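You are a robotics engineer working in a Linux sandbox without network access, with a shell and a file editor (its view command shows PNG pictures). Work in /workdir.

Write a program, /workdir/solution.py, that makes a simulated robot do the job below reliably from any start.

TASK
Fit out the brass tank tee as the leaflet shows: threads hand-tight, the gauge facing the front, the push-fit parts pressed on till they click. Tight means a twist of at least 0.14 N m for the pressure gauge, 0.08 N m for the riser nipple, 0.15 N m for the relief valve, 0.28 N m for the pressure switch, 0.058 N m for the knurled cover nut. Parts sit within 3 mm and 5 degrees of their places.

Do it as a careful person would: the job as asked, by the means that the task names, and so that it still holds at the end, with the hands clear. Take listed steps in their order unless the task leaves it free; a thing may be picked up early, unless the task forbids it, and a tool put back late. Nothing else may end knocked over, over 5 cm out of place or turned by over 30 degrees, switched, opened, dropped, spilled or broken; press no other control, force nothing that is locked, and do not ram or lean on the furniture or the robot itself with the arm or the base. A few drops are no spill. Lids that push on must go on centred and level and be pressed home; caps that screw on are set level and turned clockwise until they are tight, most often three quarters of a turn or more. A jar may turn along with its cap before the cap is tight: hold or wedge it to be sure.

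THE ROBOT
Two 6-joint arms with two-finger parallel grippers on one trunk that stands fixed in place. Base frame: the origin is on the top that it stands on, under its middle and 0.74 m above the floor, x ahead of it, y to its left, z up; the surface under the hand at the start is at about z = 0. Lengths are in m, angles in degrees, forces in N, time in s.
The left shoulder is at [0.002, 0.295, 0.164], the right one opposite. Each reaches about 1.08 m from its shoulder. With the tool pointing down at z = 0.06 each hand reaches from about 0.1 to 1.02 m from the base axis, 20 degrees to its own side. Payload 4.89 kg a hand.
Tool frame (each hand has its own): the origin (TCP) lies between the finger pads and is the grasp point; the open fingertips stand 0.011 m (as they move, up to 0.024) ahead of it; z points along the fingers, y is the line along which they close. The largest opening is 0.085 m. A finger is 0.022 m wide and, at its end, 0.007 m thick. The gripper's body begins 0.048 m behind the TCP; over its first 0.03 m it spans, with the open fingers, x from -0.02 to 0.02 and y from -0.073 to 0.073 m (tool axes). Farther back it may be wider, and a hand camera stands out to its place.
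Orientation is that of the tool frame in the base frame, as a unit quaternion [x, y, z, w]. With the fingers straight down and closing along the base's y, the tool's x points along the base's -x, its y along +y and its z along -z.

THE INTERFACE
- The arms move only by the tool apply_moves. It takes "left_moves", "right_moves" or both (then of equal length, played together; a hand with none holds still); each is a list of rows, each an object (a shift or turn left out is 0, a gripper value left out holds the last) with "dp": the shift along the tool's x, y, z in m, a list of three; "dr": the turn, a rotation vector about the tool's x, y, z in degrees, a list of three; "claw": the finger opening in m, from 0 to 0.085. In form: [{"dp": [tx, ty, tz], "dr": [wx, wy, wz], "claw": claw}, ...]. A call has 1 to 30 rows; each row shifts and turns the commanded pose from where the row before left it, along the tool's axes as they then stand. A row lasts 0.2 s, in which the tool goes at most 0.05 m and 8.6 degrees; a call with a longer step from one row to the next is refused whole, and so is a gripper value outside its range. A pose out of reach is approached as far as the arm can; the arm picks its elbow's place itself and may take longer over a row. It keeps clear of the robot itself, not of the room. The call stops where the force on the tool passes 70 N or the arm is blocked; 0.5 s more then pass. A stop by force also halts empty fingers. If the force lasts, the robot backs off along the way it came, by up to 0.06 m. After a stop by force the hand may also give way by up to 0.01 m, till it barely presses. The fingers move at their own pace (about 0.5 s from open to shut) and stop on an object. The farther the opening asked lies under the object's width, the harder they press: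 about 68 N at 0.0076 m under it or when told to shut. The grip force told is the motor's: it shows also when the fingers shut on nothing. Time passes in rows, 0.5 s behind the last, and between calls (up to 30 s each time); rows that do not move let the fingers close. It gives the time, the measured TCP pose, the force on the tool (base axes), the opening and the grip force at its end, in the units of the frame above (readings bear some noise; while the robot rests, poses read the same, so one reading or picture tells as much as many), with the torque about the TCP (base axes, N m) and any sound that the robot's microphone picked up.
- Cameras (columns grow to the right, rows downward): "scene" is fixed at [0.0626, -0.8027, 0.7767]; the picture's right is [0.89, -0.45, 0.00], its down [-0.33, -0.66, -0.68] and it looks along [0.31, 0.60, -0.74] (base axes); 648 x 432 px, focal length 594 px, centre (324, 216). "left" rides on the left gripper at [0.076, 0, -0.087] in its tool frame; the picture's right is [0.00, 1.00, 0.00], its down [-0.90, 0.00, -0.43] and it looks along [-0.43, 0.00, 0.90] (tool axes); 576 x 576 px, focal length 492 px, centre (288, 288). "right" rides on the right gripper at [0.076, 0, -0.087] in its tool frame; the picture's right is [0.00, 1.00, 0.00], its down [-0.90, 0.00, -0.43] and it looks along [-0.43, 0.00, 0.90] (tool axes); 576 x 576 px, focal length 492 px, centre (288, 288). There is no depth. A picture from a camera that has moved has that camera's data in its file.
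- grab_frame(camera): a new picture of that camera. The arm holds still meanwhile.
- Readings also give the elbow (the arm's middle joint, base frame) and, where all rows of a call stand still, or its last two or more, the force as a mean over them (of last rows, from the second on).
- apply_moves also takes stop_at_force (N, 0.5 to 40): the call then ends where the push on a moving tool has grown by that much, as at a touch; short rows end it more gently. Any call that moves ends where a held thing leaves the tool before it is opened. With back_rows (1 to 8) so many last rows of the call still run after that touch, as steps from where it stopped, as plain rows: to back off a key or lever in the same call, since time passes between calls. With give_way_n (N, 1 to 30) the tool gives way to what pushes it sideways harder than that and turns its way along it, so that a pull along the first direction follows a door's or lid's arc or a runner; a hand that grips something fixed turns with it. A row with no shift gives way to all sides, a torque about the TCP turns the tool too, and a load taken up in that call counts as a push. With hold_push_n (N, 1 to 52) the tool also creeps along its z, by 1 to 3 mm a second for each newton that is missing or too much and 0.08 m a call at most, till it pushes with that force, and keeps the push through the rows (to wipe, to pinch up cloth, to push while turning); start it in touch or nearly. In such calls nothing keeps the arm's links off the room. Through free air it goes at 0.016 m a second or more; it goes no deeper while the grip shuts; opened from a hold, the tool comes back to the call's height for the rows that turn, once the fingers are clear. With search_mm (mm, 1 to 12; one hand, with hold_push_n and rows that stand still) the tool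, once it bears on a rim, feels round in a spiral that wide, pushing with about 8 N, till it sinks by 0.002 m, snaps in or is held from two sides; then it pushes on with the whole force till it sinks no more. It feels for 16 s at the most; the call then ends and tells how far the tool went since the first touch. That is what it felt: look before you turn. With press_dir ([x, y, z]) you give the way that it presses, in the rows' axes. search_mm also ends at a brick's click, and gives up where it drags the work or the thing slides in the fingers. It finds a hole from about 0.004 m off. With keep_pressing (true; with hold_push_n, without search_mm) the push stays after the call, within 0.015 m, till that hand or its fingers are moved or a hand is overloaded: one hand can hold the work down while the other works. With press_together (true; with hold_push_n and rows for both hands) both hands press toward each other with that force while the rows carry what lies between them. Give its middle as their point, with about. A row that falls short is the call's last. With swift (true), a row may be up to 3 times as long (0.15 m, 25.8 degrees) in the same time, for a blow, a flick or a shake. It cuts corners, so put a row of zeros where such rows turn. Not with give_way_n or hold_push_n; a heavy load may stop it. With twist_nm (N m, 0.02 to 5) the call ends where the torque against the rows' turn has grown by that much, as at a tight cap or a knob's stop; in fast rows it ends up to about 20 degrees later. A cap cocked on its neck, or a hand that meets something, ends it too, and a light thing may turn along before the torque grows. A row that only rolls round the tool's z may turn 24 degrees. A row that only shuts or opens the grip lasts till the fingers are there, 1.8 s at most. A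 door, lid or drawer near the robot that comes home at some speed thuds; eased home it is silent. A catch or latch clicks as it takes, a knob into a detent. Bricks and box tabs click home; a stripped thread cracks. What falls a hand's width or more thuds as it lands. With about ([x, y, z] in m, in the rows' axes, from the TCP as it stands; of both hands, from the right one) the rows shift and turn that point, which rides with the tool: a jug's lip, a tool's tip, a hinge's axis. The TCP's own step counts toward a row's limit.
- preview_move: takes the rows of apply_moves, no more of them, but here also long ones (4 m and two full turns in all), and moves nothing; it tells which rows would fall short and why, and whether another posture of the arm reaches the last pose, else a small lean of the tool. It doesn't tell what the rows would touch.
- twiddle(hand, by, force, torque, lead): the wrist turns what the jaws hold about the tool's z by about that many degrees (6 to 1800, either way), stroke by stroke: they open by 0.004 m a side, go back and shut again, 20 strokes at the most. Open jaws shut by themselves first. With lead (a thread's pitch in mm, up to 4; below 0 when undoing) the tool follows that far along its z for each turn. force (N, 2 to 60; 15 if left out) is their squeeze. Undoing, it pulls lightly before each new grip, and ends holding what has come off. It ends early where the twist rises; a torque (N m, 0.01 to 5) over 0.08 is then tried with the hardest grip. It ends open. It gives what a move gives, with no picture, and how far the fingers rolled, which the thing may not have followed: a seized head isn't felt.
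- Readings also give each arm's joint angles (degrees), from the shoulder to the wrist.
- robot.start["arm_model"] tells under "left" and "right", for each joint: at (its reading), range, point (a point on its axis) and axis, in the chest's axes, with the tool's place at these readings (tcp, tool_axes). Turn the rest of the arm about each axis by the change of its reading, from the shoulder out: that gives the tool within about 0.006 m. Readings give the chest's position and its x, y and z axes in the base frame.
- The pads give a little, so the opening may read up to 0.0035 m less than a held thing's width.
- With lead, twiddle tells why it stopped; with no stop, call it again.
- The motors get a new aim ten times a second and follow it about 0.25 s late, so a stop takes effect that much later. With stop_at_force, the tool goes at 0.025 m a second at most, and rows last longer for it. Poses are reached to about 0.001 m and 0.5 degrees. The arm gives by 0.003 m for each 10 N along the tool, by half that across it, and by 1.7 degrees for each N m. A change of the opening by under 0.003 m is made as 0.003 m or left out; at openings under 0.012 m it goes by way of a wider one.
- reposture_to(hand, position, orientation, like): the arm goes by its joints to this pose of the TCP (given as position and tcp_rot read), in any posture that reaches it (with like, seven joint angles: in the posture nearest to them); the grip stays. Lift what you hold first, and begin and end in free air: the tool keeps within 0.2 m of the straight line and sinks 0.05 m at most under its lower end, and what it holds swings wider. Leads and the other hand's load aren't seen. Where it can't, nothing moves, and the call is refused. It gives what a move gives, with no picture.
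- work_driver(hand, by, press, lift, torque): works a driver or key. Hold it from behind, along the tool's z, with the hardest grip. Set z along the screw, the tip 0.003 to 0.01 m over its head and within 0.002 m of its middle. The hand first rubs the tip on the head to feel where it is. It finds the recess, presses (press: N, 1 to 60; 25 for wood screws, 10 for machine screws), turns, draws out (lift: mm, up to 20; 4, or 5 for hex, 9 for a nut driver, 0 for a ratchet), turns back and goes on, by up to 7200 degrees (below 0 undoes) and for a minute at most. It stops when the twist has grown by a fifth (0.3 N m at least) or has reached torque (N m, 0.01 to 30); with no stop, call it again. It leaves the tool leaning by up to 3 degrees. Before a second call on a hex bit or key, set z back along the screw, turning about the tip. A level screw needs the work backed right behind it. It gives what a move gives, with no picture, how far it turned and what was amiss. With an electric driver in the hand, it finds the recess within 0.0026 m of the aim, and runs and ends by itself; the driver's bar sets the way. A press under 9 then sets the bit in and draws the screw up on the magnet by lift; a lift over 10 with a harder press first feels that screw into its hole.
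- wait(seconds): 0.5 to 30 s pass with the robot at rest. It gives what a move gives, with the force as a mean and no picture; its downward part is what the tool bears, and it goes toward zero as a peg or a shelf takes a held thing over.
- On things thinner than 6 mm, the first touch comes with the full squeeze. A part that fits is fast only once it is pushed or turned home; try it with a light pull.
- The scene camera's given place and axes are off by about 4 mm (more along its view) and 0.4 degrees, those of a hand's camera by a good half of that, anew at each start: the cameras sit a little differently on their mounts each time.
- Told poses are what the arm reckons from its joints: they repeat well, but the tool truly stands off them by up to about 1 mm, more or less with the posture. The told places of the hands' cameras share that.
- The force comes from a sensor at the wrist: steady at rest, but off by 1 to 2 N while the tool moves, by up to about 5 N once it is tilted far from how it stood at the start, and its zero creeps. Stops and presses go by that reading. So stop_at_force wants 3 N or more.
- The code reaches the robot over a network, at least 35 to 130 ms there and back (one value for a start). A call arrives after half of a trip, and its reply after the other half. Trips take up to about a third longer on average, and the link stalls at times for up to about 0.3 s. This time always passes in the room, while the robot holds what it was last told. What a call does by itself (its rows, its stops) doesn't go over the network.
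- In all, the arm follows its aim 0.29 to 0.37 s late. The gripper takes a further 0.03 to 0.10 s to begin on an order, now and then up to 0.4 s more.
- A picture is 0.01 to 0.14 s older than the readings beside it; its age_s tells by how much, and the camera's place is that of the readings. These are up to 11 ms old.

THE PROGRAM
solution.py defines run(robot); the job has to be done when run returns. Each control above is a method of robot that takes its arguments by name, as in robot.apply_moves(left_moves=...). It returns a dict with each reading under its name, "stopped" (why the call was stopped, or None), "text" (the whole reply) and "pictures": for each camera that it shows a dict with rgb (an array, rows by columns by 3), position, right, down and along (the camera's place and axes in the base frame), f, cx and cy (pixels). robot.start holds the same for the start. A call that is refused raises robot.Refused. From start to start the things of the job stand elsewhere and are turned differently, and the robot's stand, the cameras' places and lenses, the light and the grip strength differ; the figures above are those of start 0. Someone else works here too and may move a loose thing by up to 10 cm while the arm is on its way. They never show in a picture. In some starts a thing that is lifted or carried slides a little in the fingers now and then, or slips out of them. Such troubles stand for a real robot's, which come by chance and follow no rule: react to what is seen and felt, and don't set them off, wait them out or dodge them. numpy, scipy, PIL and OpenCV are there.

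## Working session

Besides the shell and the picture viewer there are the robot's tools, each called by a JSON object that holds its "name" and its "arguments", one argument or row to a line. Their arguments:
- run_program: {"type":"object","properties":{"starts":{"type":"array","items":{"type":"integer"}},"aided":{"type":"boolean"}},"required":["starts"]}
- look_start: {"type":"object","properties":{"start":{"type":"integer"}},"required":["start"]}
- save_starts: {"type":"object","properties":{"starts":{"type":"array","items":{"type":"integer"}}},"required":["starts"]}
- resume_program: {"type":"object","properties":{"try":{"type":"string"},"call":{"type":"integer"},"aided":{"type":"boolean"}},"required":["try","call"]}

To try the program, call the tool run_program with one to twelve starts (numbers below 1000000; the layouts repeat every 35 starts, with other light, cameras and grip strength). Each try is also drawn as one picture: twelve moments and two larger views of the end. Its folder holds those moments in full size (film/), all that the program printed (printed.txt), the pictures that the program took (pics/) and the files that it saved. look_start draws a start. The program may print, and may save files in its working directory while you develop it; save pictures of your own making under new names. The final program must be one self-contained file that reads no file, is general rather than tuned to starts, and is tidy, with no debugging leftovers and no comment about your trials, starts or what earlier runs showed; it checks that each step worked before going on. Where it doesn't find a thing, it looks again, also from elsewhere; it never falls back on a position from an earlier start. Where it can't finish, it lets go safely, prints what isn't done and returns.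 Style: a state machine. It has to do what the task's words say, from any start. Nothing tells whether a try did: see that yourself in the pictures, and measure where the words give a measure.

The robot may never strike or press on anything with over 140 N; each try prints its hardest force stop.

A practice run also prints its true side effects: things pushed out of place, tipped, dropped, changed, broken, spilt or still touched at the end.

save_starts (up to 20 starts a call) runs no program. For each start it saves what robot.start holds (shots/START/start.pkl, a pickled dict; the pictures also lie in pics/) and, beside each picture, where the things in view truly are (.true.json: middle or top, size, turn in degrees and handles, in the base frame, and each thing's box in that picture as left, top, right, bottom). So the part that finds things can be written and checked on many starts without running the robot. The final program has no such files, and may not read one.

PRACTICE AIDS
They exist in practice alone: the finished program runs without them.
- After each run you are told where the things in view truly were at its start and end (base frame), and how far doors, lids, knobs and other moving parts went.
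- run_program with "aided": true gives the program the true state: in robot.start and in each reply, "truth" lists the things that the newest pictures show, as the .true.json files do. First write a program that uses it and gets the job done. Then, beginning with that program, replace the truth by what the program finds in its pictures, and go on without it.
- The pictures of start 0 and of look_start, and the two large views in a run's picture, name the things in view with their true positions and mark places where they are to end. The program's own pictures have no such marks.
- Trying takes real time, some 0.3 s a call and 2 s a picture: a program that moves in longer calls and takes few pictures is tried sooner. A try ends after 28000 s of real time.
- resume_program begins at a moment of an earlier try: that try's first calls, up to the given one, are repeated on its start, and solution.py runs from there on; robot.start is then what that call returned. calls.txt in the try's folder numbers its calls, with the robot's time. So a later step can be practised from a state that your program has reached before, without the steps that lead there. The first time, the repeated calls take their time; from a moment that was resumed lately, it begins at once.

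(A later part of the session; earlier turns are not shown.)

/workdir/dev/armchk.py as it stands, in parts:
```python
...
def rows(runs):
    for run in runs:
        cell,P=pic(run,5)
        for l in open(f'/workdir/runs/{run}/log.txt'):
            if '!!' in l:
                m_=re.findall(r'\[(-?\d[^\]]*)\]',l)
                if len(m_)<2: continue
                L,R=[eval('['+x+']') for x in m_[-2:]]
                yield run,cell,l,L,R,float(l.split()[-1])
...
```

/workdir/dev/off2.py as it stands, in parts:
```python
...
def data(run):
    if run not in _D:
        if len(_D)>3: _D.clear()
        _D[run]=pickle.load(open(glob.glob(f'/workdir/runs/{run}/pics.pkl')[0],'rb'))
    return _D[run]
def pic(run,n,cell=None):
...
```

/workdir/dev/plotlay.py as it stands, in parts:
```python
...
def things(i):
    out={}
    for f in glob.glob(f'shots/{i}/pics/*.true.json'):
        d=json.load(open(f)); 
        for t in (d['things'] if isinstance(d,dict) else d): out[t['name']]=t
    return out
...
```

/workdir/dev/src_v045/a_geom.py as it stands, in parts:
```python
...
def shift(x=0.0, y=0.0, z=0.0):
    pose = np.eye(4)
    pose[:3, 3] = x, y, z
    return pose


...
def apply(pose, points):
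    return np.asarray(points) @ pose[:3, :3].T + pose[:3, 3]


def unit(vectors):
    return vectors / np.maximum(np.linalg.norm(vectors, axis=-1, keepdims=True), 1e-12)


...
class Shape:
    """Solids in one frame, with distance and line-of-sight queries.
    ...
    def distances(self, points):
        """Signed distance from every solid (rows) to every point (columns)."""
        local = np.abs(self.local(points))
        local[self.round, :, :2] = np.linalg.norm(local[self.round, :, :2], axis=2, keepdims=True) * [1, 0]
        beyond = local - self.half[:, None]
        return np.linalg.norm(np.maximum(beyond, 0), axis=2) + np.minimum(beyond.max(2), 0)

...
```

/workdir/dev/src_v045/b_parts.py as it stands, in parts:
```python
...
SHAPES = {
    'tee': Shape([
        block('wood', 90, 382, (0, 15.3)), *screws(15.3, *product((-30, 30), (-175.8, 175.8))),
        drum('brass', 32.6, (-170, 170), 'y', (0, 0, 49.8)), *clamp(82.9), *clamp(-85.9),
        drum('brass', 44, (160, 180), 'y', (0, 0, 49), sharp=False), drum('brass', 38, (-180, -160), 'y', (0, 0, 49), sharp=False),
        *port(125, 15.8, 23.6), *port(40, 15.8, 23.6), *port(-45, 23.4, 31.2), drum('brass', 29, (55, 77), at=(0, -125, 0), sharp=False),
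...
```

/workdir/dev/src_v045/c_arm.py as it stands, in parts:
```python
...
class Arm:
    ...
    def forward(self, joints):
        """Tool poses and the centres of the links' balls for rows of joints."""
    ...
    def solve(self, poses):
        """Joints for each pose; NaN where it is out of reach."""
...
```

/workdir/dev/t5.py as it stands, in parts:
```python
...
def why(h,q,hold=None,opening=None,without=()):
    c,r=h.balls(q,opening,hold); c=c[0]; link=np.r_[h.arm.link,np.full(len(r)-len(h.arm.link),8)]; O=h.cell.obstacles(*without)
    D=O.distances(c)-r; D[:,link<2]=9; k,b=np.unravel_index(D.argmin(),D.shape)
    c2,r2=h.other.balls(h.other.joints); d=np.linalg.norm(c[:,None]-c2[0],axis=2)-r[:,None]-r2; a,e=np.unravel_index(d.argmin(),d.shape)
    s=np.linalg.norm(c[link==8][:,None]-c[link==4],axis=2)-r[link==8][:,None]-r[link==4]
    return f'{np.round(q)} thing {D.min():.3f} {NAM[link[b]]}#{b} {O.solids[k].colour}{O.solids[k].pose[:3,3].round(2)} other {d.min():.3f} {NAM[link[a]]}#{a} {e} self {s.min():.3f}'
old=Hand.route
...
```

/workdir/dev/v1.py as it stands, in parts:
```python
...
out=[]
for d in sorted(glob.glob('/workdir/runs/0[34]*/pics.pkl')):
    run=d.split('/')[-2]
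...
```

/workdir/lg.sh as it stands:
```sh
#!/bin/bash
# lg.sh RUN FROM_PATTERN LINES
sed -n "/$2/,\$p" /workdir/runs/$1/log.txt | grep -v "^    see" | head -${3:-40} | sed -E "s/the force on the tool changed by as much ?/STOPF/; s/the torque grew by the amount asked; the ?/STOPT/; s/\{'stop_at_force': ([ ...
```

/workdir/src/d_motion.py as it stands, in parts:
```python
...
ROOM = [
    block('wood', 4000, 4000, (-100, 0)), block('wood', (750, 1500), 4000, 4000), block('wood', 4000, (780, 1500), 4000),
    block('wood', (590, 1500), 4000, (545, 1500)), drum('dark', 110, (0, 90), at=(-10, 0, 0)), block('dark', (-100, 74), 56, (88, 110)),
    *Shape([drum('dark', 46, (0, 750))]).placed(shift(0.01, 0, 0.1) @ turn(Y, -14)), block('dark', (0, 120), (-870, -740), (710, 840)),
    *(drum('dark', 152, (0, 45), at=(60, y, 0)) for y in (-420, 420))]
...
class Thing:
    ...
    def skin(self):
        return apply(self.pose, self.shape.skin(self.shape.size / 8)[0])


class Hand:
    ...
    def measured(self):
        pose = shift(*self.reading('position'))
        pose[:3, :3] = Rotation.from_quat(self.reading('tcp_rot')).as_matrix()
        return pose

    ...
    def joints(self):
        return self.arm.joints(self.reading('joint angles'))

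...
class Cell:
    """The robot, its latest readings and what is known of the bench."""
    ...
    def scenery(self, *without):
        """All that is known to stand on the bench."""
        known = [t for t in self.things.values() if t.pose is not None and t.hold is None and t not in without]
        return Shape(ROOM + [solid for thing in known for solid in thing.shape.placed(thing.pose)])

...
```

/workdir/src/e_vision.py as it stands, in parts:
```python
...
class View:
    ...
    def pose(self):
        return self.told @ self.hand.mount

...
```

```bash
cd /workdir && ls runs | tail -9 && ./lg.sh 046_start359 "^find cap" 90 230 | grep -v "^ *fit "
```

```text
045_start357
046_start350
046_start357
046_start358
046_start359
046_start360
046_start361
046_start362
046_start363
find cap right t=1791 real=1987 
choose_grip cap None t=1791 real=1987 
 plan True grip [ 4.3 1.8 28.9] y-157.0 up[-0.34 0. -0.94] goal [ 316.4 -225.3 225. ] y90.4 
pick cap left t=1791 real=1988 
carry cap left t=1813 real=2008 lag261.5 h-147.4 w0.0331
 . l {} p[0.2187,-0.1118,0.269] r-58.6 F[-0.3,1.2,-0.2] M-0.01 w0.0 the held thing left the tool; the comman [heard: thud,thud]
SETBACK carry the cap slipped out of the fingers w0.0 true [0.144,0.005,0.017] y80 t92 z-0.005
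recover cap left t=1826 real=2022 
find cap left t=1827 real=2023 
 located cap 115 [145.2 21.4 15.2] y-104.9 up[-0.13 -0.99 0.03] true [0.145,0.007,0.016] y88 t90 z-0.005
find gauge None t=1850 real=2056 
inspect gauge None t=1850 real=2056 
front_view gauge None t=1850 real=2056 
 heading 116 s0.69 [316.3 24.3 72. ] y1.9  true [0.316,0.025,0.11] y2 t0 z0.072
find relief None t=1859 real=2066 
inspect relief None t=1859 real=2066 
front_view relief None t=1859 real=2066 
 heading 117 s0.78 [ 316.6 -145.8 72. ] y-0.5  true [0.313,-0.145,0.109] y0 t0 z0.072
find cover None t=1868 real=2076 
inspect cover None t=1868 real=2076 
front_view cover None t=1868 real=2076 
 heading 118 s0.71 [316.6 -61.3 192. ] y179.6  true [0.317,-0.061,0.218] y-180 t0 z0.192
find cap None t=1876 real=2083 
choose_grip cap None t=1876 real=2083 
 plan False grip [ -1.5 -11.2 22.5] y-97.6 up[ 0.87 0. -0.5 ] goal [166.2 -50.5 -0. ] y180.0 
pick cap right t=1876 real=2084 
carry cap right t=1909 real=2109 lag90.1 h92.9 w0.0340
 inhand 121 L0.52 s0.72 [-0. -0.1 0.3] [0. 0. 0.] [166.3 -51.4 69.6] y-179.9  true [0.167,-0.052,0.085] y154 t0 z0.069
set_down cap right t=1924 real=2126 lag0.1 h50.1 w0.0340
 !! [stopped in row 20 (right hand): the arm was blocked (forearm on something outside); the commanded pose is now the measured one] [-149.8,-40.1,0.0,125.1,85.1,90.0,0.2] [65.0,36.0,0.0,94.9,73.1,105.3,-8.9] 0.034
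 . r f4 p[0.1663,-0.0265,0.0423] r-8.9 F[-3.6,-0.4,-0.6] M0.35 w0.034 the arm was blocked (forearm on somethin [stops so far: 1]
SETBACK set_down it did not come down on its place: stopped in row 20 (right hand): the arm was blocked (forearm on something outside); the commanded pose is now the measured one w0.034 true [0.165,-0.038,0.035] y154 t1 z0.019
recover cap right t=1930 real=2132 lag0.3 h19.5 w0.0340
carry cap right t=1934 real=2137 lag270.8 h84.9 w0.0340
 inhand 122 L0.53 s0.65 [0.5 0.1 0.2] [0. 0. 0.] [144.6 22.6 85.4] y-91.2 up[-0.13 -0.99 -0. ] true [0.144,0.007,0.086] y89 t90 z0.064
set_down cap right t=1943 real=2148 lag-0.7 h49.9 w0.0340
 . r f4 p[0.1441,0.0009,0.0277] r-35.0 F[1.3,-0.1,1.2] M0.17 w0.034 STOPF
find cap right t=1952 real=2157 
choose_grip cap None t=1952 real=2157 
 plan False grip [-1.2 -8.9 16. ] y-97.6 up[ 1. 0. -0.] goal [180. -43.1 16. ] y-152.3 up[-0.13 -0.99 0. ]
pick cap right t=1952 real=2157 
carry cap right t=1967 real=2171 lag58.9 h76.7 w0.0337
 inhand 126 L0.43 s0.68 [ 0. -0.1 0.8] [0. 0. 0.] [180.8 -43. 86.1] y-151.8 up[-0.13 -0.99 0. ] true [0.168,-0.051,0.086] y28 t90 z0.065
set_down cap right t=1972 real=2178 lag0.8 h50.3 w0.0337
 . r f4 p[0.166,-0.05,0.0258] r25.1 F[0.4,-0.2,1.1] M0.02 w0.0337 STOPF
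find cap right t=1981 real=2186 
choose_grip cap None t=1981 real=2186 
 plan False grip [ -1.5 -11.2 22.5] y-97.6 up[ 0.87 0. -0.5 ] goal [166.2 -50.5 -0. ] y180.0 
pick cap right t=1981 real=2186 
carry cap right t=1996 real=2201 lag28.9 h92.6 w0.0340
 inhand 130 L0.52 s0.72 [-0.4 0.1 0.1] [0. 0. 0.] [167. -51.1 69.1] y179.7  true [0.167,-0.051,0.084] y154 t1 z0.069
set_down cap right t=2006 real=2214 lag-0.3 h49.7 w0.0340
 !! [stopped in row 20 (right hand): the arm was blocked (forearm on something outside); the commanded pose is now the measured one] [-149.8,-40.1,0.0,125.1,85.1,90.0,0.2] [64.3,35.9,0.0,96.6,74.7,105.6,-8.9] 0.034
 . r f4 p[0.1692,-0.0349,0.0343] r-8.9 F[-3.9,-0.2,0.0] M0.41 w0.034 the arm was blocked (forearm on somethin [stops so far: 2]
SETBACK set_down it did not come down on its place: stopped in row 20 (right hand): the arm was blocked (forearm on something outside); the commanded pose is now the measured one w0.034 true [0.168,-0.046,0.026] y154 t1 z0.01
recover cap right t=2010 real=2219 lag-0.2 h11.3 w0.0340
carry cap right t=2015 real=2225 lag-0.1 h92.0 w0.0340
 inhand 131 L0.51 s0.72 [-0.3 -0.2 0.4] [0. 0. 0.] [166.3 -50.6 69.2] y179.8  true [0.167,-0.051,0.084] y154 t0 z0.069
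set_down cap right t=2019 real=2230 lag-0.2 h50.2 w0.0340
 !! [stopped in row 21 (right hand): the arm was blocked (forearm on something outside); the commanded pose is now the measured one] [-149.8,-40.1,0.0,125.0,85.1,90.0,0.2] [64.8,36.1,0.0,95.0,73.4,105.1,-9.2] 0.034
 . r f4 p[0.1665,-0.0264,0.0404] r-9.2 F[-3.6,0.2,-0.4] M0.37 w0.034 the arm was blocked (forearm on somethin [stops so far: 3]
SETBACK set_down it did not come down on its place: stopped in row 21 (right hand): the arm was blocked (forearm on something outside); the commanded pose is now the measured one w0.034 true [0.165,-0.037,0.033] y154 t1 z0.017
recover cap right t=2024 real=2236 lag0.0 h16.9 w0.0340
carry cap right t=2029 real=2241 lag330.1 h82.1 w0.0340
 inhand 132 L0.47 s0.63 [-0.2 0.1 -0.5] [ 0. -0. 0.] [179.6 -43.2 86.3] y-149.6 up[-0.13 -0.99 -0. ] true [0.166,-0.051,0.087] y26 t91 z0.065
set_down cap right t=2038 real=2252 lag0.5 h50.1 w0.0337
 . r f4 p[0.1584,-0.0541,0.0269] r33.2 F[1.6,-0.4,1.3] M0.12 w0.0337 STOPF
find cap right t=2047 real=2262 
choose_grip cap None t=2047 real=2262 
 plan False grip [-1.2 -8.9 16. ] y-97.6 up[ 1. 0. -0.] goal [566.1 365.6 15.8] y-93.1 up[-0.13 -0.99 0. ]
pick cap left t=2047 real=2262 
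carry cap left t=2082 real=2297 lag296.3 h74.6 w0.0337
 inhand 136 L0.37 s0.61 [ 1. -0.1 -2. ] [-0. -0.6 -0. ] [566.4 364.3 87.7] y-89.3 up[-0.13 -0.99 -0.01] true [0.566,0.35,0.088] y86 t91 z0.066
set_down cap left t=2101 real=2322 lag0.1 h49.9 w0.0331
 . l f4 p[0.5656,0.3502,0.0242] r80.7 F[-0.5,1.0,-0.2] M-0.03 w0.0331 STOPF
find cap left t=2109 real=2332 
```

View /workdir/runs/046_start359/film.png

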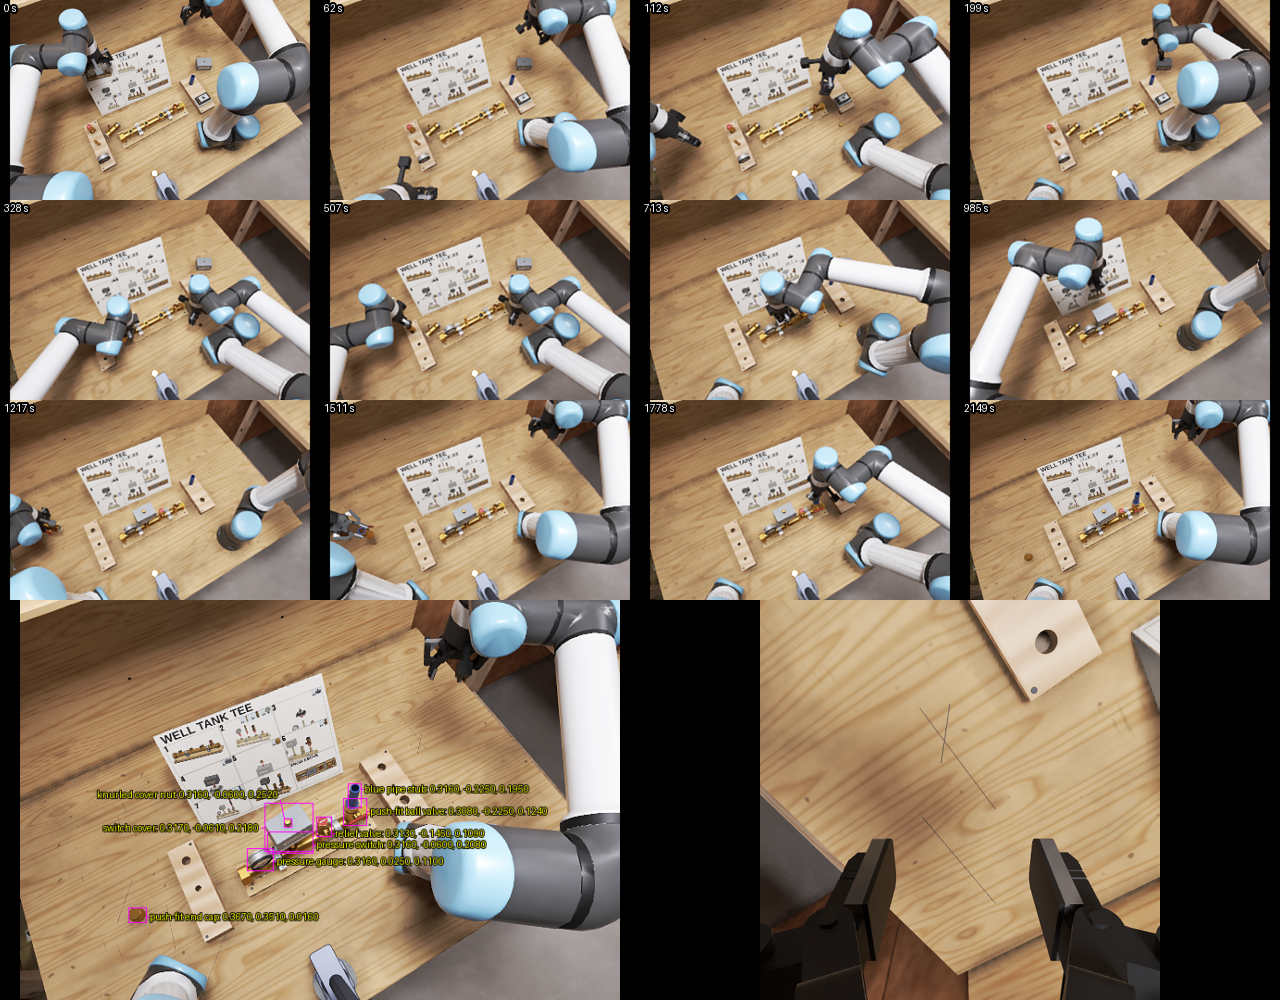

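```bash
cd /workdir/dev && cat > b1.py <<'E'
from off2 import *
cell,P=pic('046_start359',121); h=cell.hands[1]
for rd in ([65.0,36.0,0.0,94.9,73.1,105.3,-8.9],[64.3,35.9,0.0,96.6,74.7,105.6,-8.9]):
    j=h.arm.joints(rd); poses,c=h.arm.forward(j); c=c[0]
    print(j,poses[0][:3,3],poses[0][:3,2])
    S=cell.scenery(); D=S.distances(c)
    for k in np.flatnonzero(h.arm.link>=4):
        i=D[:,k].argmin(); print(h.arm.link[k],c[k],f'{D[i,k]-h.arm.radii[k]:.3f}',i,S.solids[i].colour,S.solids[i].pose[:3,3])
    break
print(h.arm.foot,h.arm.upper,h.arm.fore,h.arm.wrist,h.arm.tool,h.arm.shoulder_offset,h.arm.elbow_offset,h.arm.wrist_offset)
E
python3 b1.py; ls ../runs/046_start359/film | head -20; grep -n "blocked" ../runs/*/log.txt | grep '!!' | cut -c1-230
```

```text
[ 65.   36.   94.9  73.1 -15.3  -8.9] [ 0.1663 -0.0261  0.0423] [-0.1058 -0.8512 -0.514 ]
4 [ 0.1593 -0.1906  0.5079] 0.244 6 dark [-0.0807  0.      0.4639]
4 [ 0.1732 -0.1607  0.4794] 0.226 61 drab [ 0.3166 -0.0613  0.218 ]
4 [ 0.1871 -0.1309  0.4509] 0.190 61 drab [ 0.3166 -0.0613  0.218 ]
4 [ 0.201  -0.1011  0.4224] 0.157 61 drab [ 0.3166 -0.0613  0.218 ]
4 [ 0.2149 -0.0712  0.3939] 0.123 65 brass [ 0.3162 -0.0603  0.2588]
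4 [ 0.2288 -0.0414  0.3653] 0.092 65 brass [ 0.3162 -0.0603  0.2588]
4 [ 0.2427 -0.0115  0.3368] 0.062 61 drab [ 0.3166 -0.0613  0.218 ]
4 [0.2566 0.0183 0.3083] 0.039 61 drab [ 0.3166 -0.0613  0.218 ]
4 [0.2706 0.0481 0.2798] 0.036 61 drab [ 0.3166 -0.0613  0.218 ]
4 [0.2845 0.078  0.2513] 0.054 61 drab [ 0.3166 -0.0613  0.218 ]
5 [0.3029 0.0694 0.2513] 0.044 61 drab [ 0.3166 -0.0613  0.218 ]
5 [0.2695 0.0849 0.2513] 0.061 61 drab [ 0.3166 -0.0613  0.218 ]
5 [0.2361 0.1005 0.2513] 0.086 61 drab [ 0.3166 -0.0613  0.218 ]
5 [0.2028 0.1161 0.2513] 0.116 61 drab [ 0.3166 -0.0613  0.218 ]
5 [0.1694 0.1316 0.2513] 0.148 61 drab [ 0.3166 -0.0613  0.218 ]
6 [0.166  0.1244 0.264 ] 0.145 61 drab [ 0.3166 -0.0613  0.218 ]
6 [0.1754 0.1445 0.2287] 0.139 40 dark [0.3037 0.0238 0.1209]
6 [0.1847 0.1646 0.1935] 0.116 31 wood [0.3464 0.189  0.0187]
6 [0.1941 0.1848 0.1582] 0.080 31 wood [0.3464 0.189  0.0187]
7 [0.194  0.1969 0.177 ] 0.098 31 wood [0.3464 0.189  0.0187]
7 [0.1911 0.1735 0.1628] 0.085 31 wood [0.3464 0.189  0.0187]
7 [0.1882 0.1501 0.1487] 0.072 31 wood [0.3464 0.189  0.0187]
7 [0.1853 0.1267 0.1346] 0.063 31 wood [0.3464 0.189  0.0187]
7 [0.1824 0.1033 0.1204] 0.061 31 wood [0.3464 0.189  0.0187]
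[ 0.06   -0.4199  0.1641] 0.42499291502116665 0.3919712841859438 0.09998719000000002 0.24201902 0.13803094 0.006965270000000003 0.13397241
00_0s.png
01_62s.png
02_112s.png
03_199s.png
04_328s.png
05_507s.png
06_713s.png
07_985s.png
08_1217s.png
09_1511s.png
10_1778s.png
11_2149s.png
../runs/038_start45/log.txt:205:    !! ['stopped in row 19 (right hand): the arm was blocked (forearm on something outside); the commanded pose is now the measured one'] [-35.2, -20.1, 0.0, 105.2, 85.3, 89.7, -0.1] [-52.2, 32.9, 0
../runs/038_start45/log.txt:207:    !! ['stopped in row 3 (right hand): the arm was blocked (forearm on something outside); the commanded pose is now the measured one'] [-35.2, -20.1, 0.0, 105.2, 85.3, 89.7, -0.1] [-52.6, 33.0, 0.
../runs/038_start45/log.txt:399:    !! ['stopped in row 18 (right hand): the arm was blocked (forearm on something outside); the commanded pose is now the measured one'] [-12.8, -11.9, 0.0, 131.9, 113.0, 82.6, 46.8] [-18.6, 32.9, 
../runs/038_start45/log.txt:401:    !! ['stopped in row 3 (right hand): the arm was blocked (forearm on something outside); the commanded pose is now the measured one'] [-12.8, -11.9, 0.0, 131.9, 113.0, 82.6, 46.8] [-18.0, 33.2, 0
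../runs/041_start65/log.txt:2:    !! ['stopped in row 2 (right hand): the arm was blocked (upper arm on something outside); the commanded pose is now the measured one'] [-19.8, -20.0, 0.0, 105.0, 85.1, 90.2, 0.0] [-68.1, -29.6, 0.
../runs/046_start359/log.txt:426:    !! ['stopped in row 20 (right hand): the arm was blocked (forearm on something outside); the commanded pose is now the measured one'] [-149.8, -40.1, 0.0, 125.1, 85.1, 90.0, 0.2] [65.0, 36.0, 0
../runs/046_start359/log.txt:455:    !! ['stopped in row 20 (right hand): the arm was blocked (forearm on something outside); the commanded pose is now the measured one'] [-149.8, -40.1, 0.0, 125.1, 85.1, 90.0, 0.2] [64.3, 35.9, 0
../runs/046_start359/log.txt:462:    !! ['stopped in row 21 (right hand): the arm was blocked (forearm on something outside); the commanded pose is now the measured one'] [-149.8, -40.1, 0.0, 125.0, 85.1, 90.0, 0.2] [64.8, 36.1, 0
```

```bash
cd /workdir/dev && grep -h "blocked (forearm" ../runs/038_start45/log.txt | grep '!!' | sed -E 's/.*one.\] //' ; cat > b1.py <<'E'
from off2 import *
import re
def rep(run,n,line):
    cell,P=pic(run,n); h=cell.hands[1]
    rd=eval(re.findall(r'\[[-0-9., ]+\]',line)[-1]); j=h.arm.joints(rd); poses,c=h.arm.forward(j); c=c[0][h.arm.link==4]
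    u=unit(c[-1]-c[0]); a=np.radians(j[0]); v=np.array([-np.sin(a),np.cos(a),0]); w=np.cross(u,v); R=np.c_[u,v,w]
    print(run,j,'w',w)
    for t in cell.things.values():
        if t.pose is None or t.hold is not None: continue
        pts=(apply(t.pose,t.shape.skin(.004)[0])-c[0])@R; d=np.hypot(np.maximum(pts[:,0]-.392,0),np.hypot(pts[:,1],pts[:,2]))
        if d.min()<.14:
            print('  ',t.name,f'{d.min():.3f}',pts[d.argmin()], 'hull of near',[tuple((p*1000).round().astype(int).tolist()) for p in (apply(t.pose,t.shape.corners)-c[0])@R if np.hypot(max(p[0]-.392,0),np.hypot(*p[1:]))<d.min()+.035][:5])
    print('   room',[(i,round(float(x),3)) for i,x in enumerate(Shape(ROOM).distances(c).min(1)) if x<.16])
for run,n in (('046_start359',121),('038_start45',-1)):
    for l in open(f'/workdir/runs/{run}/log.txt'):
        if '!!' in l and 'blocked (forearm' in l: rep(run,n,l)
E
python3 b1.py
```

```text
[-35.2, -20.1, 0.0, 105.2, 85.3, 89.7, -0.1] [-52.2, 32.9, 0.0, 141.3, 233.1, 70.8, -11.4] 0.0288
[-35.2, -20.1, 0.0, 105.2, 85.3, 89.7, -0.1] [-52.6, 33.0, 0.0, 141.2, 233.5, 70.4, -11.7] 0.0288
[-12.8, -11.9, 0.0, 131.9, 113.0, 82.6, 46.8] [-18.6, 32.9, 0.0, 142.0, 235.4, 87.2, -1.7] 0.034
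[-12.8, -11.9, 0.0, 131.9, 113.0, 82.6, 46.8] [-18.0, 33.2, 0.0, 141.8, 236.0, 87.7, -1.5] 0.034
046_start359 [ 65.   36.   94.9  73.1 -15.3  -8.9] w [0.2767 0.5934 0.7559]
   gauge 0.115 [ 0.4351 -0.0328 -0.1013] hull of near [(468, -27, -123), (468, -28, -123), (466, -26, -117), (466, -26, -117), (462, -26, -112)]
   switch 0.108 [ 0.3584 -0.053  -0.0936] hull of near [(391, -95, -93), (387, -95, -89), (373, -44, -109), (369, -44, -104), (382, -91, -93)]
   cover 0.078 [ 0.3343 -0.0464 -0.0623] hull of near [(350, -96, -46), (366, -45, -101), (332, -45, -61)]
   nut 0.105 [ 0.308  -0.0807 -0.0674] hull of near [(318, -90, -74), (309, -90, -64), (318, -88, -74), (309, -88, -63), (318, -86, -74)]
   room []
046_start359 [ 64.3  35.9  96.6  74.7 -15.6  -8.9] w [0.293  0.6088 0.7373]
   gauge 0.104 [ 0.4387 -0.0266 -0.0889] hull of near [(472, -21, -110), (472, -21, -110), (469, -20, -104), (470, -20, -104), (466, -20, -99)]
   switch 0.096 [ 0.362  -0.0473 -0.0831] hull of near [(395, -89, -82), (391, -89, -77), (377, -38, -98), (373, -38, -94), (386, -86, -82)]
   cover 0.067 [ 0.3369 -0.0408 -0.0525] hull of near [(353, -90, -35), (370, -39, -90), (335, -39, -52), (368, -44, -91)]
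   nut 0.095 [ 0.3112 -0.0754 -0.0581] hull of near [(321, -84, -64), (312, -84, -54), (321, -82, -64), (312, -82, -54), (321, -80, -64)]
   room []
046_start359 [ 64.8  36.1  95.   73.4 -15.1  -9.2] w [0.2799 0.5948 0.7536]
   gauge 0.113 [ 0.4348 -0.031  -0.0998] hull of near [(467, -26, -122), (468, -26, -122), (465, -25, -116), (465, -25, -116), (462, -24, -110)]
   switch 0.106 [ 0.3581 -0.0514 -0.0923] hull of near [(391, -93, -92), (387, -93, -87), (373, -42, -108), (368, -42, -103), (382, -90, -92)]
   cover 0.076 [ 0.3338 -0.0448 -0.0611] hull of near [(350, -94, -45), (366, -43, -99), (332, -43, -60)]
   nut 0.103 [ 0.3077 -0.0792 -0.0662] hull of near [(317, -88, -73), (308, -88, -63), (318, -86, -72), (309, -86, -62), (318, -84, -73)]
   room []
038_start45 [-52.2  32.9 141.3 233.1  19.2 -11.4] w [ 0.6098 -0.7861  0.1011]
   cover 0.111 [ 0.4676  0.0702 -0.0409] hull of near [(468, 67, -41), (469, 119, -30), (469, 119, -30), (469, 119, -30), (469, 119, -30)]
   cap 0.117 [ 0.4959 -0.0459  0.0275] hull of near [(528, -45, 42), (523, -45, 43), (527, -43, 39), (523, -43, 39), (527, -42, 35)]
   room [(0, 0.131)]
038_start45 [-52.6  33.  141.2 233.5  19.6 -11.7] w [ 0.6043 -0.7903  0.1011]
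   cover 0.112 [ 0.4671  0.0719 -0.0421] hull of near [(467, 69, -42), (469, 121, -31), (468, 121, -31), (469, 120, -32), (468, 120, -32)]
   cap 0.116 [ 0.4955 -0.0438  0.0272] hull of near [(527, -43, 42), (523, -43, 42), (527, -41, 38), (522, -41, 39), (526, -39, 34)]
   room [(0, 0.131)]
038_start45 [-18.6  32.9 142.  235.4   2.8  -1.7] w [ 0.944  -0.3177  0.0889]
   right rack 0.094 [ 0.4841  0.0143 -0.013 ] hull of near [(478, -12, -86)]
   cover 0.081 [ 0.4709 -0.0175 -0.0028] hull of near [(468, -76, -34), (475, -9, 43), (467, -21, -41), (472, -39, 4), (472, -39, 4)]
   room [(0, 0.13)]
038_start45 [-18.   33.2 141.8 236.    2.3  -1.5] w [ 0.9474 -0.3078  0.0872]
   right rack 0.093 [ 0.4828  0.0115 -0.0137] hull of near [(476, -14, -87)]
   cover 0.080 [ 0.4696 -0.0204 -0.0038] hull of near [(467, -79, -36), (474, -12, 42), (466, -23, -43), (471, -42, 3), (470, -42, 3)]
   room [(0, 0.129)]
```

```bash
cd /workdir/dev && cat > b2.py <<'E'
from off2 import *
res=[]
for d in sorted(glob.glob('/workdir/runs/0[34]*/pics.pkl')):
    run=d.split('/')[-2]
    try: D=data(run)
    except Exception: continue
    if 'start' not in D: continue
    blocked='blocked (fore' in open(d.replace('pics.pkl','log.txt')).read()
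    cell=Cell(types.SimpleNamespace(start=D['start']))
    for n,p in enumerate(D['pics']):
        cell.reply=p['reply']; h=next(h for h in cell.hands if h.name==p['hand'])
        for k,(a,b) in p['things'].items(): cell.things[k].pose,cell.things[k].hold=a,b
        tools=[h.measured]
        if p['state'] and p['state'][0]=='pick' and not blocked: tools.append(h.measured@shift(z=.085))
        for T in tools:
            j=h.arm.solve(T)[0]
            if np.isnan(j).any() or np.abs(j-h.joints)[:4].max()>40: continue
            c=h.arm.forward(j)[1][0][h.arm.link==4]
            if c[-1,2]>.42: continue
            u=unit(c[-1]-c[0]); a=np.radians(j[0]); v=np.array([-np.sin(a),np.cos(a),0]); R=np.c_[u,v,np.cross(u,v)]
            for t in cell.things.values():
                if t.pose is None or t.hold is not None: continue
                S=t.shape if t.name!='leaflet' else LF if (LF:=globals().get('LF')) else globals().setdefault('LF',Shape(t.shape.solids[:1]))
                pts=(apply(t.pose,S.skin(.008)[0])-c[0])@R; dd=np.hypot(np.maximum(pts[:,0]-.392,0),np.hypot(pts[:,1],pts[:,2]))
                if dd.min()<.115: res.append((round(dd.min(),3),run,n,t.name,(pts[dd.argmin()]*1000).round().astype(int).tolist()))
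for r in sorted(res)[:30]: print(*r)
print(len(res))
E
timeout 560 python3 b2.py
```

```text
Traceback (most recent call last):
  File "/workdir/dev/b2.py", line 24, in <module>
    pts=(apply(t.pose,S.skin(.008)[0])-c[0])@R; dd=np.hypot(np.maximum(pts[:,0]-.392,0),np.hypot(pts[:,1],pts[:,2]))
                      ^^^^^^
AttributeError: 'NoneType' object has no attribute 'skin'
```

```bash
cd /workdir && ./lg.sh 046_start350 "^find valve" 75 190 | grep -v "^ *fit " | sed -n '1,62p'
```

```text
find valve right t=1636 real=1751 
choose_grip valve None t=1636 real=1751 
 plan False grip [-2.3 10.1 72. ] y102.6 up[ 0.87 0. -0.5 ] goal [516.5 302.4 -0.2] y90.0 
pick valve right t=1636 real=1751 
carry valve right t=1663 real=1775 lag96.0 h91.9 w0.0341
 inhand 68 L0.45 s0.80 [-0.9 -0.1 -0.8] [-0. -0. -0.] [515.2 302.5 69.3] y90.1  true [0.515,0.294,0.11] y90 t0 z0.069
set_down valve right t=1672 real=1789 lag0.1 h49.9 w0.0341
 . r f4 p[0.5078,0.3005,0.0726] r-152.0 F[1.4,1.7,2.3] M-0.15 w0.0341 STOPF
find valve right t=1680 real=1799 
choose_grip valve None t=1680 real=1799 
 plan True grip [ 0. 0. 76.] y-15.0 up[ 0. 0. -1.] goal [ 315.1 -325.3 83.1] y-0.1 
pick valve right t=1680 real=1799 
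 . r f8 p[0.516,0.3029,0.0999] r-26.1 F[-0.2,-0.1,0.2] M0.02 w0.0524 STOPF
SETBACK pick the fingers did not get round it: stopped in row 15 (right hand): STOPFas was asked; the commanded pose now lies on the rows line,as far along as the tool got w0.0524 true [0.47
recover valve right t=1694 real=1809 
find valve right t=1697 real=1811 
 located valve 73 [472. 286.3 -0. ] y87.7  true [0.472,0.278,0.041] y88 t0 z0.0
choose_grip valve None t=1721 real=1848 
 plan True grip [ 0. 0. 76.] y-15.0 up[ 0. 0. -1.] goal [ 315.1 -325.3 83.1] y-0.1 
pick valve right t=1721 real=1849 
carry valve right t=1747 real=1870 lag87.6 h-6.6 w0.0341
 inhand 76 L0.51 s0.74 [ 0.4 -0.2 0.4] [-0. -0. -0.] [ 315.1 -326.1 152.9] y-0.1  true [0.307,-0.326,0.194] y0 t0 z0.153
 heading 76 s0.75 [ 315.2 -326.1 152.9] y0.7  true [0.307,-0.326,0.194] y0 t0 z0.153
slide_on valve right t=1780 real=1910 lag-0.0 h50.6 w0.0341
 . r f4 p[0.3162,-0.3248,0.1605] r-4.8 F[0.2,-0.1,-2.1] M0.04 w0.0341 STOPF
press valve right t=1785 real=1916 lag11.9 h1.0 w0.0341
 . r f4 p[0.3156,-0.3254,0.1905] r-5.4 F[-0.1,-0.2,0.6] M0.03 w0.0192 STOPF
 . r {hold_push_n: 25} p[0.3166,-0.3251,0.1896] r-5.2 F[-3.2,0.6,23.7] M0.02 w0.0196 
 . r {hold_push_n: 38} p[0.3158,-0.3257,0.1891] r-5.4 F[-9.8,0.4,38.0] M0.0 w0.0196 [heard: snap]
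release valve right t=1796 real=1926 
check valve right t=1799 real=1928 
front_view valve right t=1799 real=1930 
 heading 78 s0.67 [ 315.5 -325. 83.1] y11.7  true [0.308,-0.327,0.124] y12 t0 z0.083
SETBACK check it faces the wrong way w0.052 true [0.308,-0.327,0.124] y12 t0 z0.083
recover valve right t=1803 real=1937 
find valve right t=1808 real=1941 
choose_grip valve None t=1808 real=1941 
 plan True grip [ 0. 0. 76.] y-15.0 up[ 0. 0. -1.] goal [ 315.1 -325.3 83.1] y-0.1 
pick valve right t=1808 real=1941 
 . r f12 p[0.3151,-0.3248,0.16] r-5.4 F[-0.9,0.3,1.0] M0.0 w0.0335 STOPF
swivel valve right t=1822 real=1953 lag11.6 h0.9 w0.0335
 . r t0.6 p[0.3155,-0.3248,0.1601] r-4.3 F[0.6,0.5,0.2] M-0.36 w0.0341 STOPT
 . r f40 p[0.3146,-0.3248,0.1922] r-5.1 F[0.3,-0.5,-2.5] M0.01 w0.0341 [heard: pop]
carry valve right t=1828 real=1961 lag11.2 h93.1 w0.0341
 inhand 81 L0.45 s0.68 [ 0.1 -0.2 1.3] [ 0. -0. 0.] [ 314.6 -325. 151.3] y0.6  true [0.308,-0.325,0.193] y2 t0 z0.152
 heading 81 s0.72 [ 314.9 -325.3 151.1] y0.6  true [0.308,-0.325,0.193] y2 t0 z0.152
slide_on valve right t=1834 real=1969 lag0.3 h49.1 w0.0341
 . r f4 p[0.3153,-0.3249,0.1614] r5.8 F[0.3,-0.2,-2.1] M0.02 w0.0341 STOPF
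press valve right t=1839 real=1975 lag0.3 h0.8 w0.0341
 . r f4 p[0.3153,-0.3249,0.1903] r5.7 F[0.3,-0.1,0.3] M0.03 w0.0192 STOPF
 . r {hold_push_n: 25} p[0.3159,-0.3252,0.1898] r5.7 F[-2.2,0.5,26.3] M0.03 w0.0196 
 . r {hold_push_n: 38} p[0.3155,-0.3252,0.1891] r5.4 F[-7.2,2.2,40.5] M0.03 w0.02 [heard: snap]
release valve right t=1850 real=1986 
check valve right t=1853 real=1988 
front_view valve right t=1853 real=1989 
 heading 83 s0.66 [ 315.7 -325.1 83.1] y1.2  true [0.308,-0.325,0.124] y1 t0 z0.083
find pipe right t=1856 real=1996 
choose_grip pipe None t=1856 real=1996 
 plan True grip [ 0. 0. 98.] y-44.7 up[ 0. 0. -1.] goal [ 315.1 -325.3 140.1] y46.2 
pick pipe right t=1856 real=1997 
carry pipe right t=1877 real=2013 lag313.8 h-56.9 w0.0220
 inhand 86 L0.41 s0.86 [ 0.3 -0.5 0.4] [ 0. -0. -0.] [ 314.3 -326.1 209.6] y46.0 up[-0.01 -0. 1. ] true [0.315,-0.326,0.264] y46 t0 z0.209
```

```bash
cd /workdir/dev && python3 - <<'E'
s=open('b2.py').read()
s=s.replace("S=t.shape if t.name!='leaflet' else LF if (LF:=globals().get('LF')) else globals().setdefault('LF',Shape(t.shape.solids[:1]))","S=t.shape if t.name!='leaflet' else LF").replace("res=[]","res=[]; LF=Shape(SHAPES['leaflet'].solids[:1])")
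open('b2.py','w').write(s)
E
timeout 560 python3 b2.py
```

```text
0.003 035_start68 56 cover [116, -2, -2]
0.007 041_start90 47 cover [311, 6, -3]
0.008 035_start49 56 leaflet [399, -3, 3]
0.036 035_start68 56 nut [93, -36, -3]
0.037 041_start90 47 switch [327, 14, -35]
0.037 044_start44 77 cover [302, 36, -5]
0.038 035_start68 56 switch [133, -10, -37]
0.041 046_start360 64 cover [180, -8, -40]
0.042 039_start64 61 cover [297, 24, -35]
0.043 046_start358 57 leaflet [338, -42, -9]
0.044 041_start90 47 relief [409, 4, -41]
0.045 041_start214 54 switch [415, 38, -2]
0.052 035_start68 56 cover [184, -13, -50]
0.054 035_start68 55 cover [180, -15, -52]
0.054 046_start360 63 cover [262, -1, -54]
0.056 035_start68 56 gauge [224, 0, -56]
0.057 035_start49 56 leaflet [441, -20, 21]
0.057 039_start64 61 nut [281, 47, -32]
0.057 044_start44 77 relief [408, 40, -37]
0.057 044_start44 77 switch [329, 46, -33]
0.058 041_start90 46 cover [350, 6, -57]
0.058 046_start360 64 cover [259, 7, -57]
0.059 044_start356 48 cover [332, -57, -16]
0.06 035_start68 48 cover [241, 52, -29]
0.06 046_start360 64 nut [141, -10, -60]
0.061 035_start49 55 leaflet [445, -24, 19]
0.061 041_start90 47 cover [351, 7, -61]
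0.064 039_start64 61 switch [297, 46, -44]
0.065 046_start363 55 cover [116, -23, -60]
0.066 035_start49 58 cover [254, 43, -51]
248
```

```bash
cd /workdir/dev && sed -i "/tools.append/d" b2.py && timeout 560 python3 b2.py | head -24
```

```text
0.052 035_start68 56 cover [184, -13, -50]
0.057 035_start49 56 leaflet [441, -20, 21]
0.058 046_start360 64 cover [259, 7, -57]
0.061 041_start90 47 cover [351, 7, -61]
0.066 035_start49 58 cover [254, 43, -51]
0.068 035_start68 56 nut [163, -51, -45]
0.072 044_start44 77 cover [345, 40, -60]
0.072 046_start359 60 cover [349, 45, -56]
0.074 041_start73 50 cover [211, 46, -58]
0.074 046_start358 57 leaflet [362, -51, -54]
0.075 046_start360 63 cover [337, 13, -74]
0.075 046_start360 64 nut [219, 3, -75]
0.076 035_start68 56 switch [162, -54, -54]
0.079 039_start64 61 cover [362, 41, -68]
0.081 035_start49 58 nut [218, 35, -73]
0.081 035_start68 48 cover [287, 36, -72]
0.082 041_start90 47 switch [321, 41, -71]
0.083 041_start214 54 switch [410, 72, -35]
0.083 046_start360 64 switch [221, 0, -83]
0.083 046_start361 74 cover [364, 83, -9]
0.084 040_start62 58 cover [435, -71, 10]
0.084 041_start73 50 nut [185, 54, -64]
0.086 039_start64 61 nut [330, 48, -72]
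0.086 041_start73 50 leaflet [370, -82, -24]
```

```bash
cd /workdir && ./lg.sh 046_start359 "^find switch" 34 200 | grep -v "^ *fit " | sed 's/press_dir.*\]} p/} p/'; echo ......; ./lg.sh 046_start359 "^find valve" 100 200 | grep -E "plan|SETBACK|inhand|located|^carry|left the tool|^pick" | head -40
```

```text
find switch left t=659 real=681 
choose_grip switch None t=659 real=681 
 plan True grip [ 0. 0. 51.5] y-90.0 up[ 0. 0. -1.] goal [316.2 -60.3 164. ] y-179.9 
pick switch right t=659 real=681 
carry switch right t=679 real=699 lag-0.5 h-67.4 w0.0461
 inhand 48 L0.40 s0.60 [ 2.7 -0.2 5.5] [-0.1 -5.6 0. ] [316.1 -58.4 229.1] y-179.9 up[ 0. -0.1 1. ] true [0.316,-0.063,0.271] y-180 t1 z0.227
start_thread switch right t=688 real=710 lag-0.1 h50.3 w0.0461
 . r {hold_push_n: 8} p[0.3153,-0.057,0.2318] r-50.1 F[-1.4,-0.4,5.0] M0.02 w0.0461 
 . r t0.3 p[0.316,-0.0571,0.2318] r-37.1 F[-1.9,1.1,4.1] M0.03 w0.0461 
 . r {search: 8} p[0.3176,-0.0556,0.2273] r-53.0 F[-0.4,0.0,-3.0] M0.0 w0.0461 it sank and bears again,or is held from ["right joints allow a turn about the tools z of: [220.0,-120.0]",: [0.0014,0.000
 . r t0.3 p[0.3187,-0.0555,0.2278] r-39.4 F[0.2,0.4,-3.5] M0.01 w0.0461 
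SETBACK start_thread its thread did not catch w0.0461 true [0.316,-0.059,0.239] y167 t3 z0.192
recover switch right t=719 real=746 lag-13.1 h32.2 w0.0461
carry switch right t=724 real=751 lag-13.1 h112.9 w0.0461
 inhand 49 L0.40 s0.60 [-0.3 0.2 -0.2] [-0. -0. 0.] [315.1 -59.4 234.2] y-179.9  true [0.315,-0.061,0.277] y-180 t5 z0.23
start_thread switch right t=728 real=757 lag0.1 h50.3 w0.0461
 . r {hold_push_n: 8} p[0.316,-0.0574,0.2317] r-50.3 F[-2.0,-1.1,5.3] M0.04 w0.0461 
 . r t0.3 p[0.316,-0.0569,0.2317] r-36.8 F[-4.5,-0.1,4.8] M0.04 w0.0461 
 . r {search: 8} p[0.3161,-0.0566,0.2265] r-52.4 F[-2.9,1.8,-1.8] M0.06 w0.0461 it sank and bears again,or is held from ["right joints allow a turn about the tools z of: [220.0,-120.0]",: [0.0007,0.00
 . r t0.3 p[0.317,-0.0566,0.2264] r-38.8 F[-2.0,0.0,-4.4] M0.06 w0.0461 
 . r f18 p[0.3171,-0.0567,0.2266] r-39.0 F[-1.9,0.7,-5.2] M0.02 w0.0461 STOPF
tighten switch right t=757 real=791 lag-13.2 h4.2 w0.0461
 . r t0.34 p[0.317,-0.0616,0.2193] r104.9 F[2.5,-20.8,1.8] M0.09 w0.0461 
 . r t0.34 p[0.3157,-0.0618,0.2194] r137.8 F[-5.5,-24.3,4.1] M0.08 w0.0461 
 . r t0.34 p[0.3156,-0.0617,0.2193] r140.2 F[-5.2,-24.2,3.6] M0.06 w0.0461 
 . r t0.34 p[0.3142,-0.0612,0.219] r166.1 F[-7.9,-22.0,2.0] M0.03 w0.0461 
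 . r t0.34 p[0.3162,-0.06,0.2195] r104.6 F[0.8,-4.8,0.9] M0.07 w0.0461 
 . r t0.34 p[0.3157,-0.06,0.2193] r137.7 F[1.1,-5.3,0.7] M0.07 w0.0461 
 . r t0.34 p[0.3157,-0.06,0.2193] r140.1 F[1.5,-5.3,0.8] M0.06 w0.0461 
 . r t0.34 p[0.3155,-0.0597,0.2192] r166.0 F[0.6,-5.5,1.3] M0.07 w0.0461 
 . r t0.34 p[0.3156,-0.0588,0.2188] r105.2 F[0.2,2.1,-0.1] M0.06 w0.0461 
 . r t0.34 p[0.3161,-0.0589,0.2189] r138.8 F[0.2,2.9,0.1] M0.07 w0.0461 
......
 plan False grip [ -2.2 -11.8 66. ] y79.3 up[-1. 0. -0.] goal [490.3 317.6 16.7] y45.6 up[-0.18 -0.98 0.01]
pick valve left t=1193 real=1294 
carry valve left t=1213 real=1313 lag242.0 h75.7 w0.0340
 inhand 65 L0.40 s0.51 [-0.7 -0.4 0. ] [-0. 0. -0.] [490.4 318.7 86. ] y44.1 up[-0.19 -0.98 0.01] true [0.512,0.355,0.089] y45 t89 z0.06
 plan False grip [ -2.7 -10. 72. ] y75.0 up[-0.87 0. -0.5 ] goal [413. 351.4 -0. ] y150.0 
pick valve left t=1228 real=1333 
carry valve left t=1244 real=1347 lag259.4 h93.1 w0.0337
 . l {} p[0.4204,0.359,0.1426] r-169.7 F[-0.7,0.8,1.7] M0.13 w0.0 the held thing left the tool; the comman 
SETBACK carry the valve slipped out of the fingers w0.0 true [0.339,0.302,0.033] y-155 t91 z0.003
 located valve 72 [361.2 352.9 16.4] y-158.1 up[-0.24 0.97 -0. ] true [0.32,0.345,0.019] y-158 t90 z-0.011
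 plan False grip [-2.7 10.9 72.5] y104.0 up[ 0.87 0. -0.5 ] goal [ 513.6 -550.1 0. ] y180.0 
pick valve right t=1291 real=1426 
carry valve right t=1364 real=1494 lag23.5 h93.1 w0.0340
 . r {} p[0.2937,0.3263,0.2002] r42.5 F[1.0,-0.9,0.1] M0.09 w0.0 the held thing left the tool; the comman [heard: thud]
SETBACK carry the valve slipped out of the fingers w0.0 true [0.296,0.285,0.023] y-157 t90 z-0.012
 located valve 78 [333.5 300.7 16.4] y-154.2 up[-0.27 -0.96 0. ] true [0.301,0.275,0.019] y-154 t90 z-0.011
 plan False grip [ -3.7 -13.5 66. ] y-105.4 up[ 1. 0. -0.] goal [601.4 329.5 16.4] y145.8 up[-0.27 -0.96 0. ]
pick valve left t=1419 real=1588 
carry valve left t=1475 real=1630 lag59.6 h75.8 w0.0340
 inhand 81 L0.60 s0.75 [-2.2 -0.1 0.3] [ 0. -0. -0.1] [602.7 327.8 85.5] y146.2 up[-0.27 -0.96 -0. ] true [0.564,0.344,0.089] y146 t90 z0.059
 plan False grip [ -2.9 -10.9 72.5] y-105.1 up[ 0.87 0. -0.5 ] goal [463. 351.4 -0. ] y150.0 
pick valve left t=1489 real=1646 
carry valve left t=1505 real=1661 lag-4.5 h93.2 w0.0337
 inhand 85 L0.60 s0.78 [ 0.5 -0.5 0.6] [ 0. -0. 0.] [462.8 350.7 69.7] y149.9  true [0.471,0.348,0.111] y150 t0 z0.069
 plan True grip [ 0. 0. 76.] y-75.0 up[ 0. 0. -1.] goal [ 316.4 -225.3 83. ] y0.1 
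pick valve left t=1524 real=1684 
 . l {} p[0.4634,0.3531,0.153] r64.8 F[-0.3,1.2,-0.4] M-0.02 w0.0 the held thing left the tool; the comman 
SETBACK pick the valve slipped out of the fingers w0.0 true [0.536,0.328,0.034] y-163 t58 z-0.017
 located valve 92 [466.3 266.7 16.7] y-30.8 up[-0.26 0.97 0. ] true [0.496,0.239,0.019] y-31 t90 z-0.011
 plan False grip [-3.7 13.5 66. ] y-74.8 up[-1. 0. -0.] goal [482.3 373.8 16.7] y-30.8 up[-0.26 0.97 0. ]
pick valve left t=1581 real=1769 
carry valve left t=1612 real=1794 lag0.5 h76.9 w0.0337
 inhand 95 L0.49 s0.65 [1.5 0.1 0.9] [-0. 0. 0.] [481. 374.3 85.5] y-30.0 up[-0.26 0.97 0.01] true [0.511,0.347,0.089] y-32 t90 z0.059
 plan False grip [-3.1 10.8 72.5] y-74.3 up[-0.87 0. -0.5 ] goal [467.3 347.1 -0. ] y-60.0 
pick valve left t=1626 real=1812 
carry valve left t=1641 real=1826 lag29.1 h92.9 w0.0340
 inhand 99 L0.53 s0.63 [-0. 0.2 -0. ] [ 0. 0. -0.] [467. 347. 69.6] y-59.9 up[-0. -0.01 1. ] true [0.464,0.355,0.111] y-57 t1 z0.069
 plan True grip [ 0. 0. 76.] y-15.0 up[ 0. 0. -1.] goal [ 316.4 -225.3 83. ] y0.1 
pick valve left t=1657 real=1847 
carry valve left t=1674 real=1862 lag301.8 h-6.9 w0.0340
```

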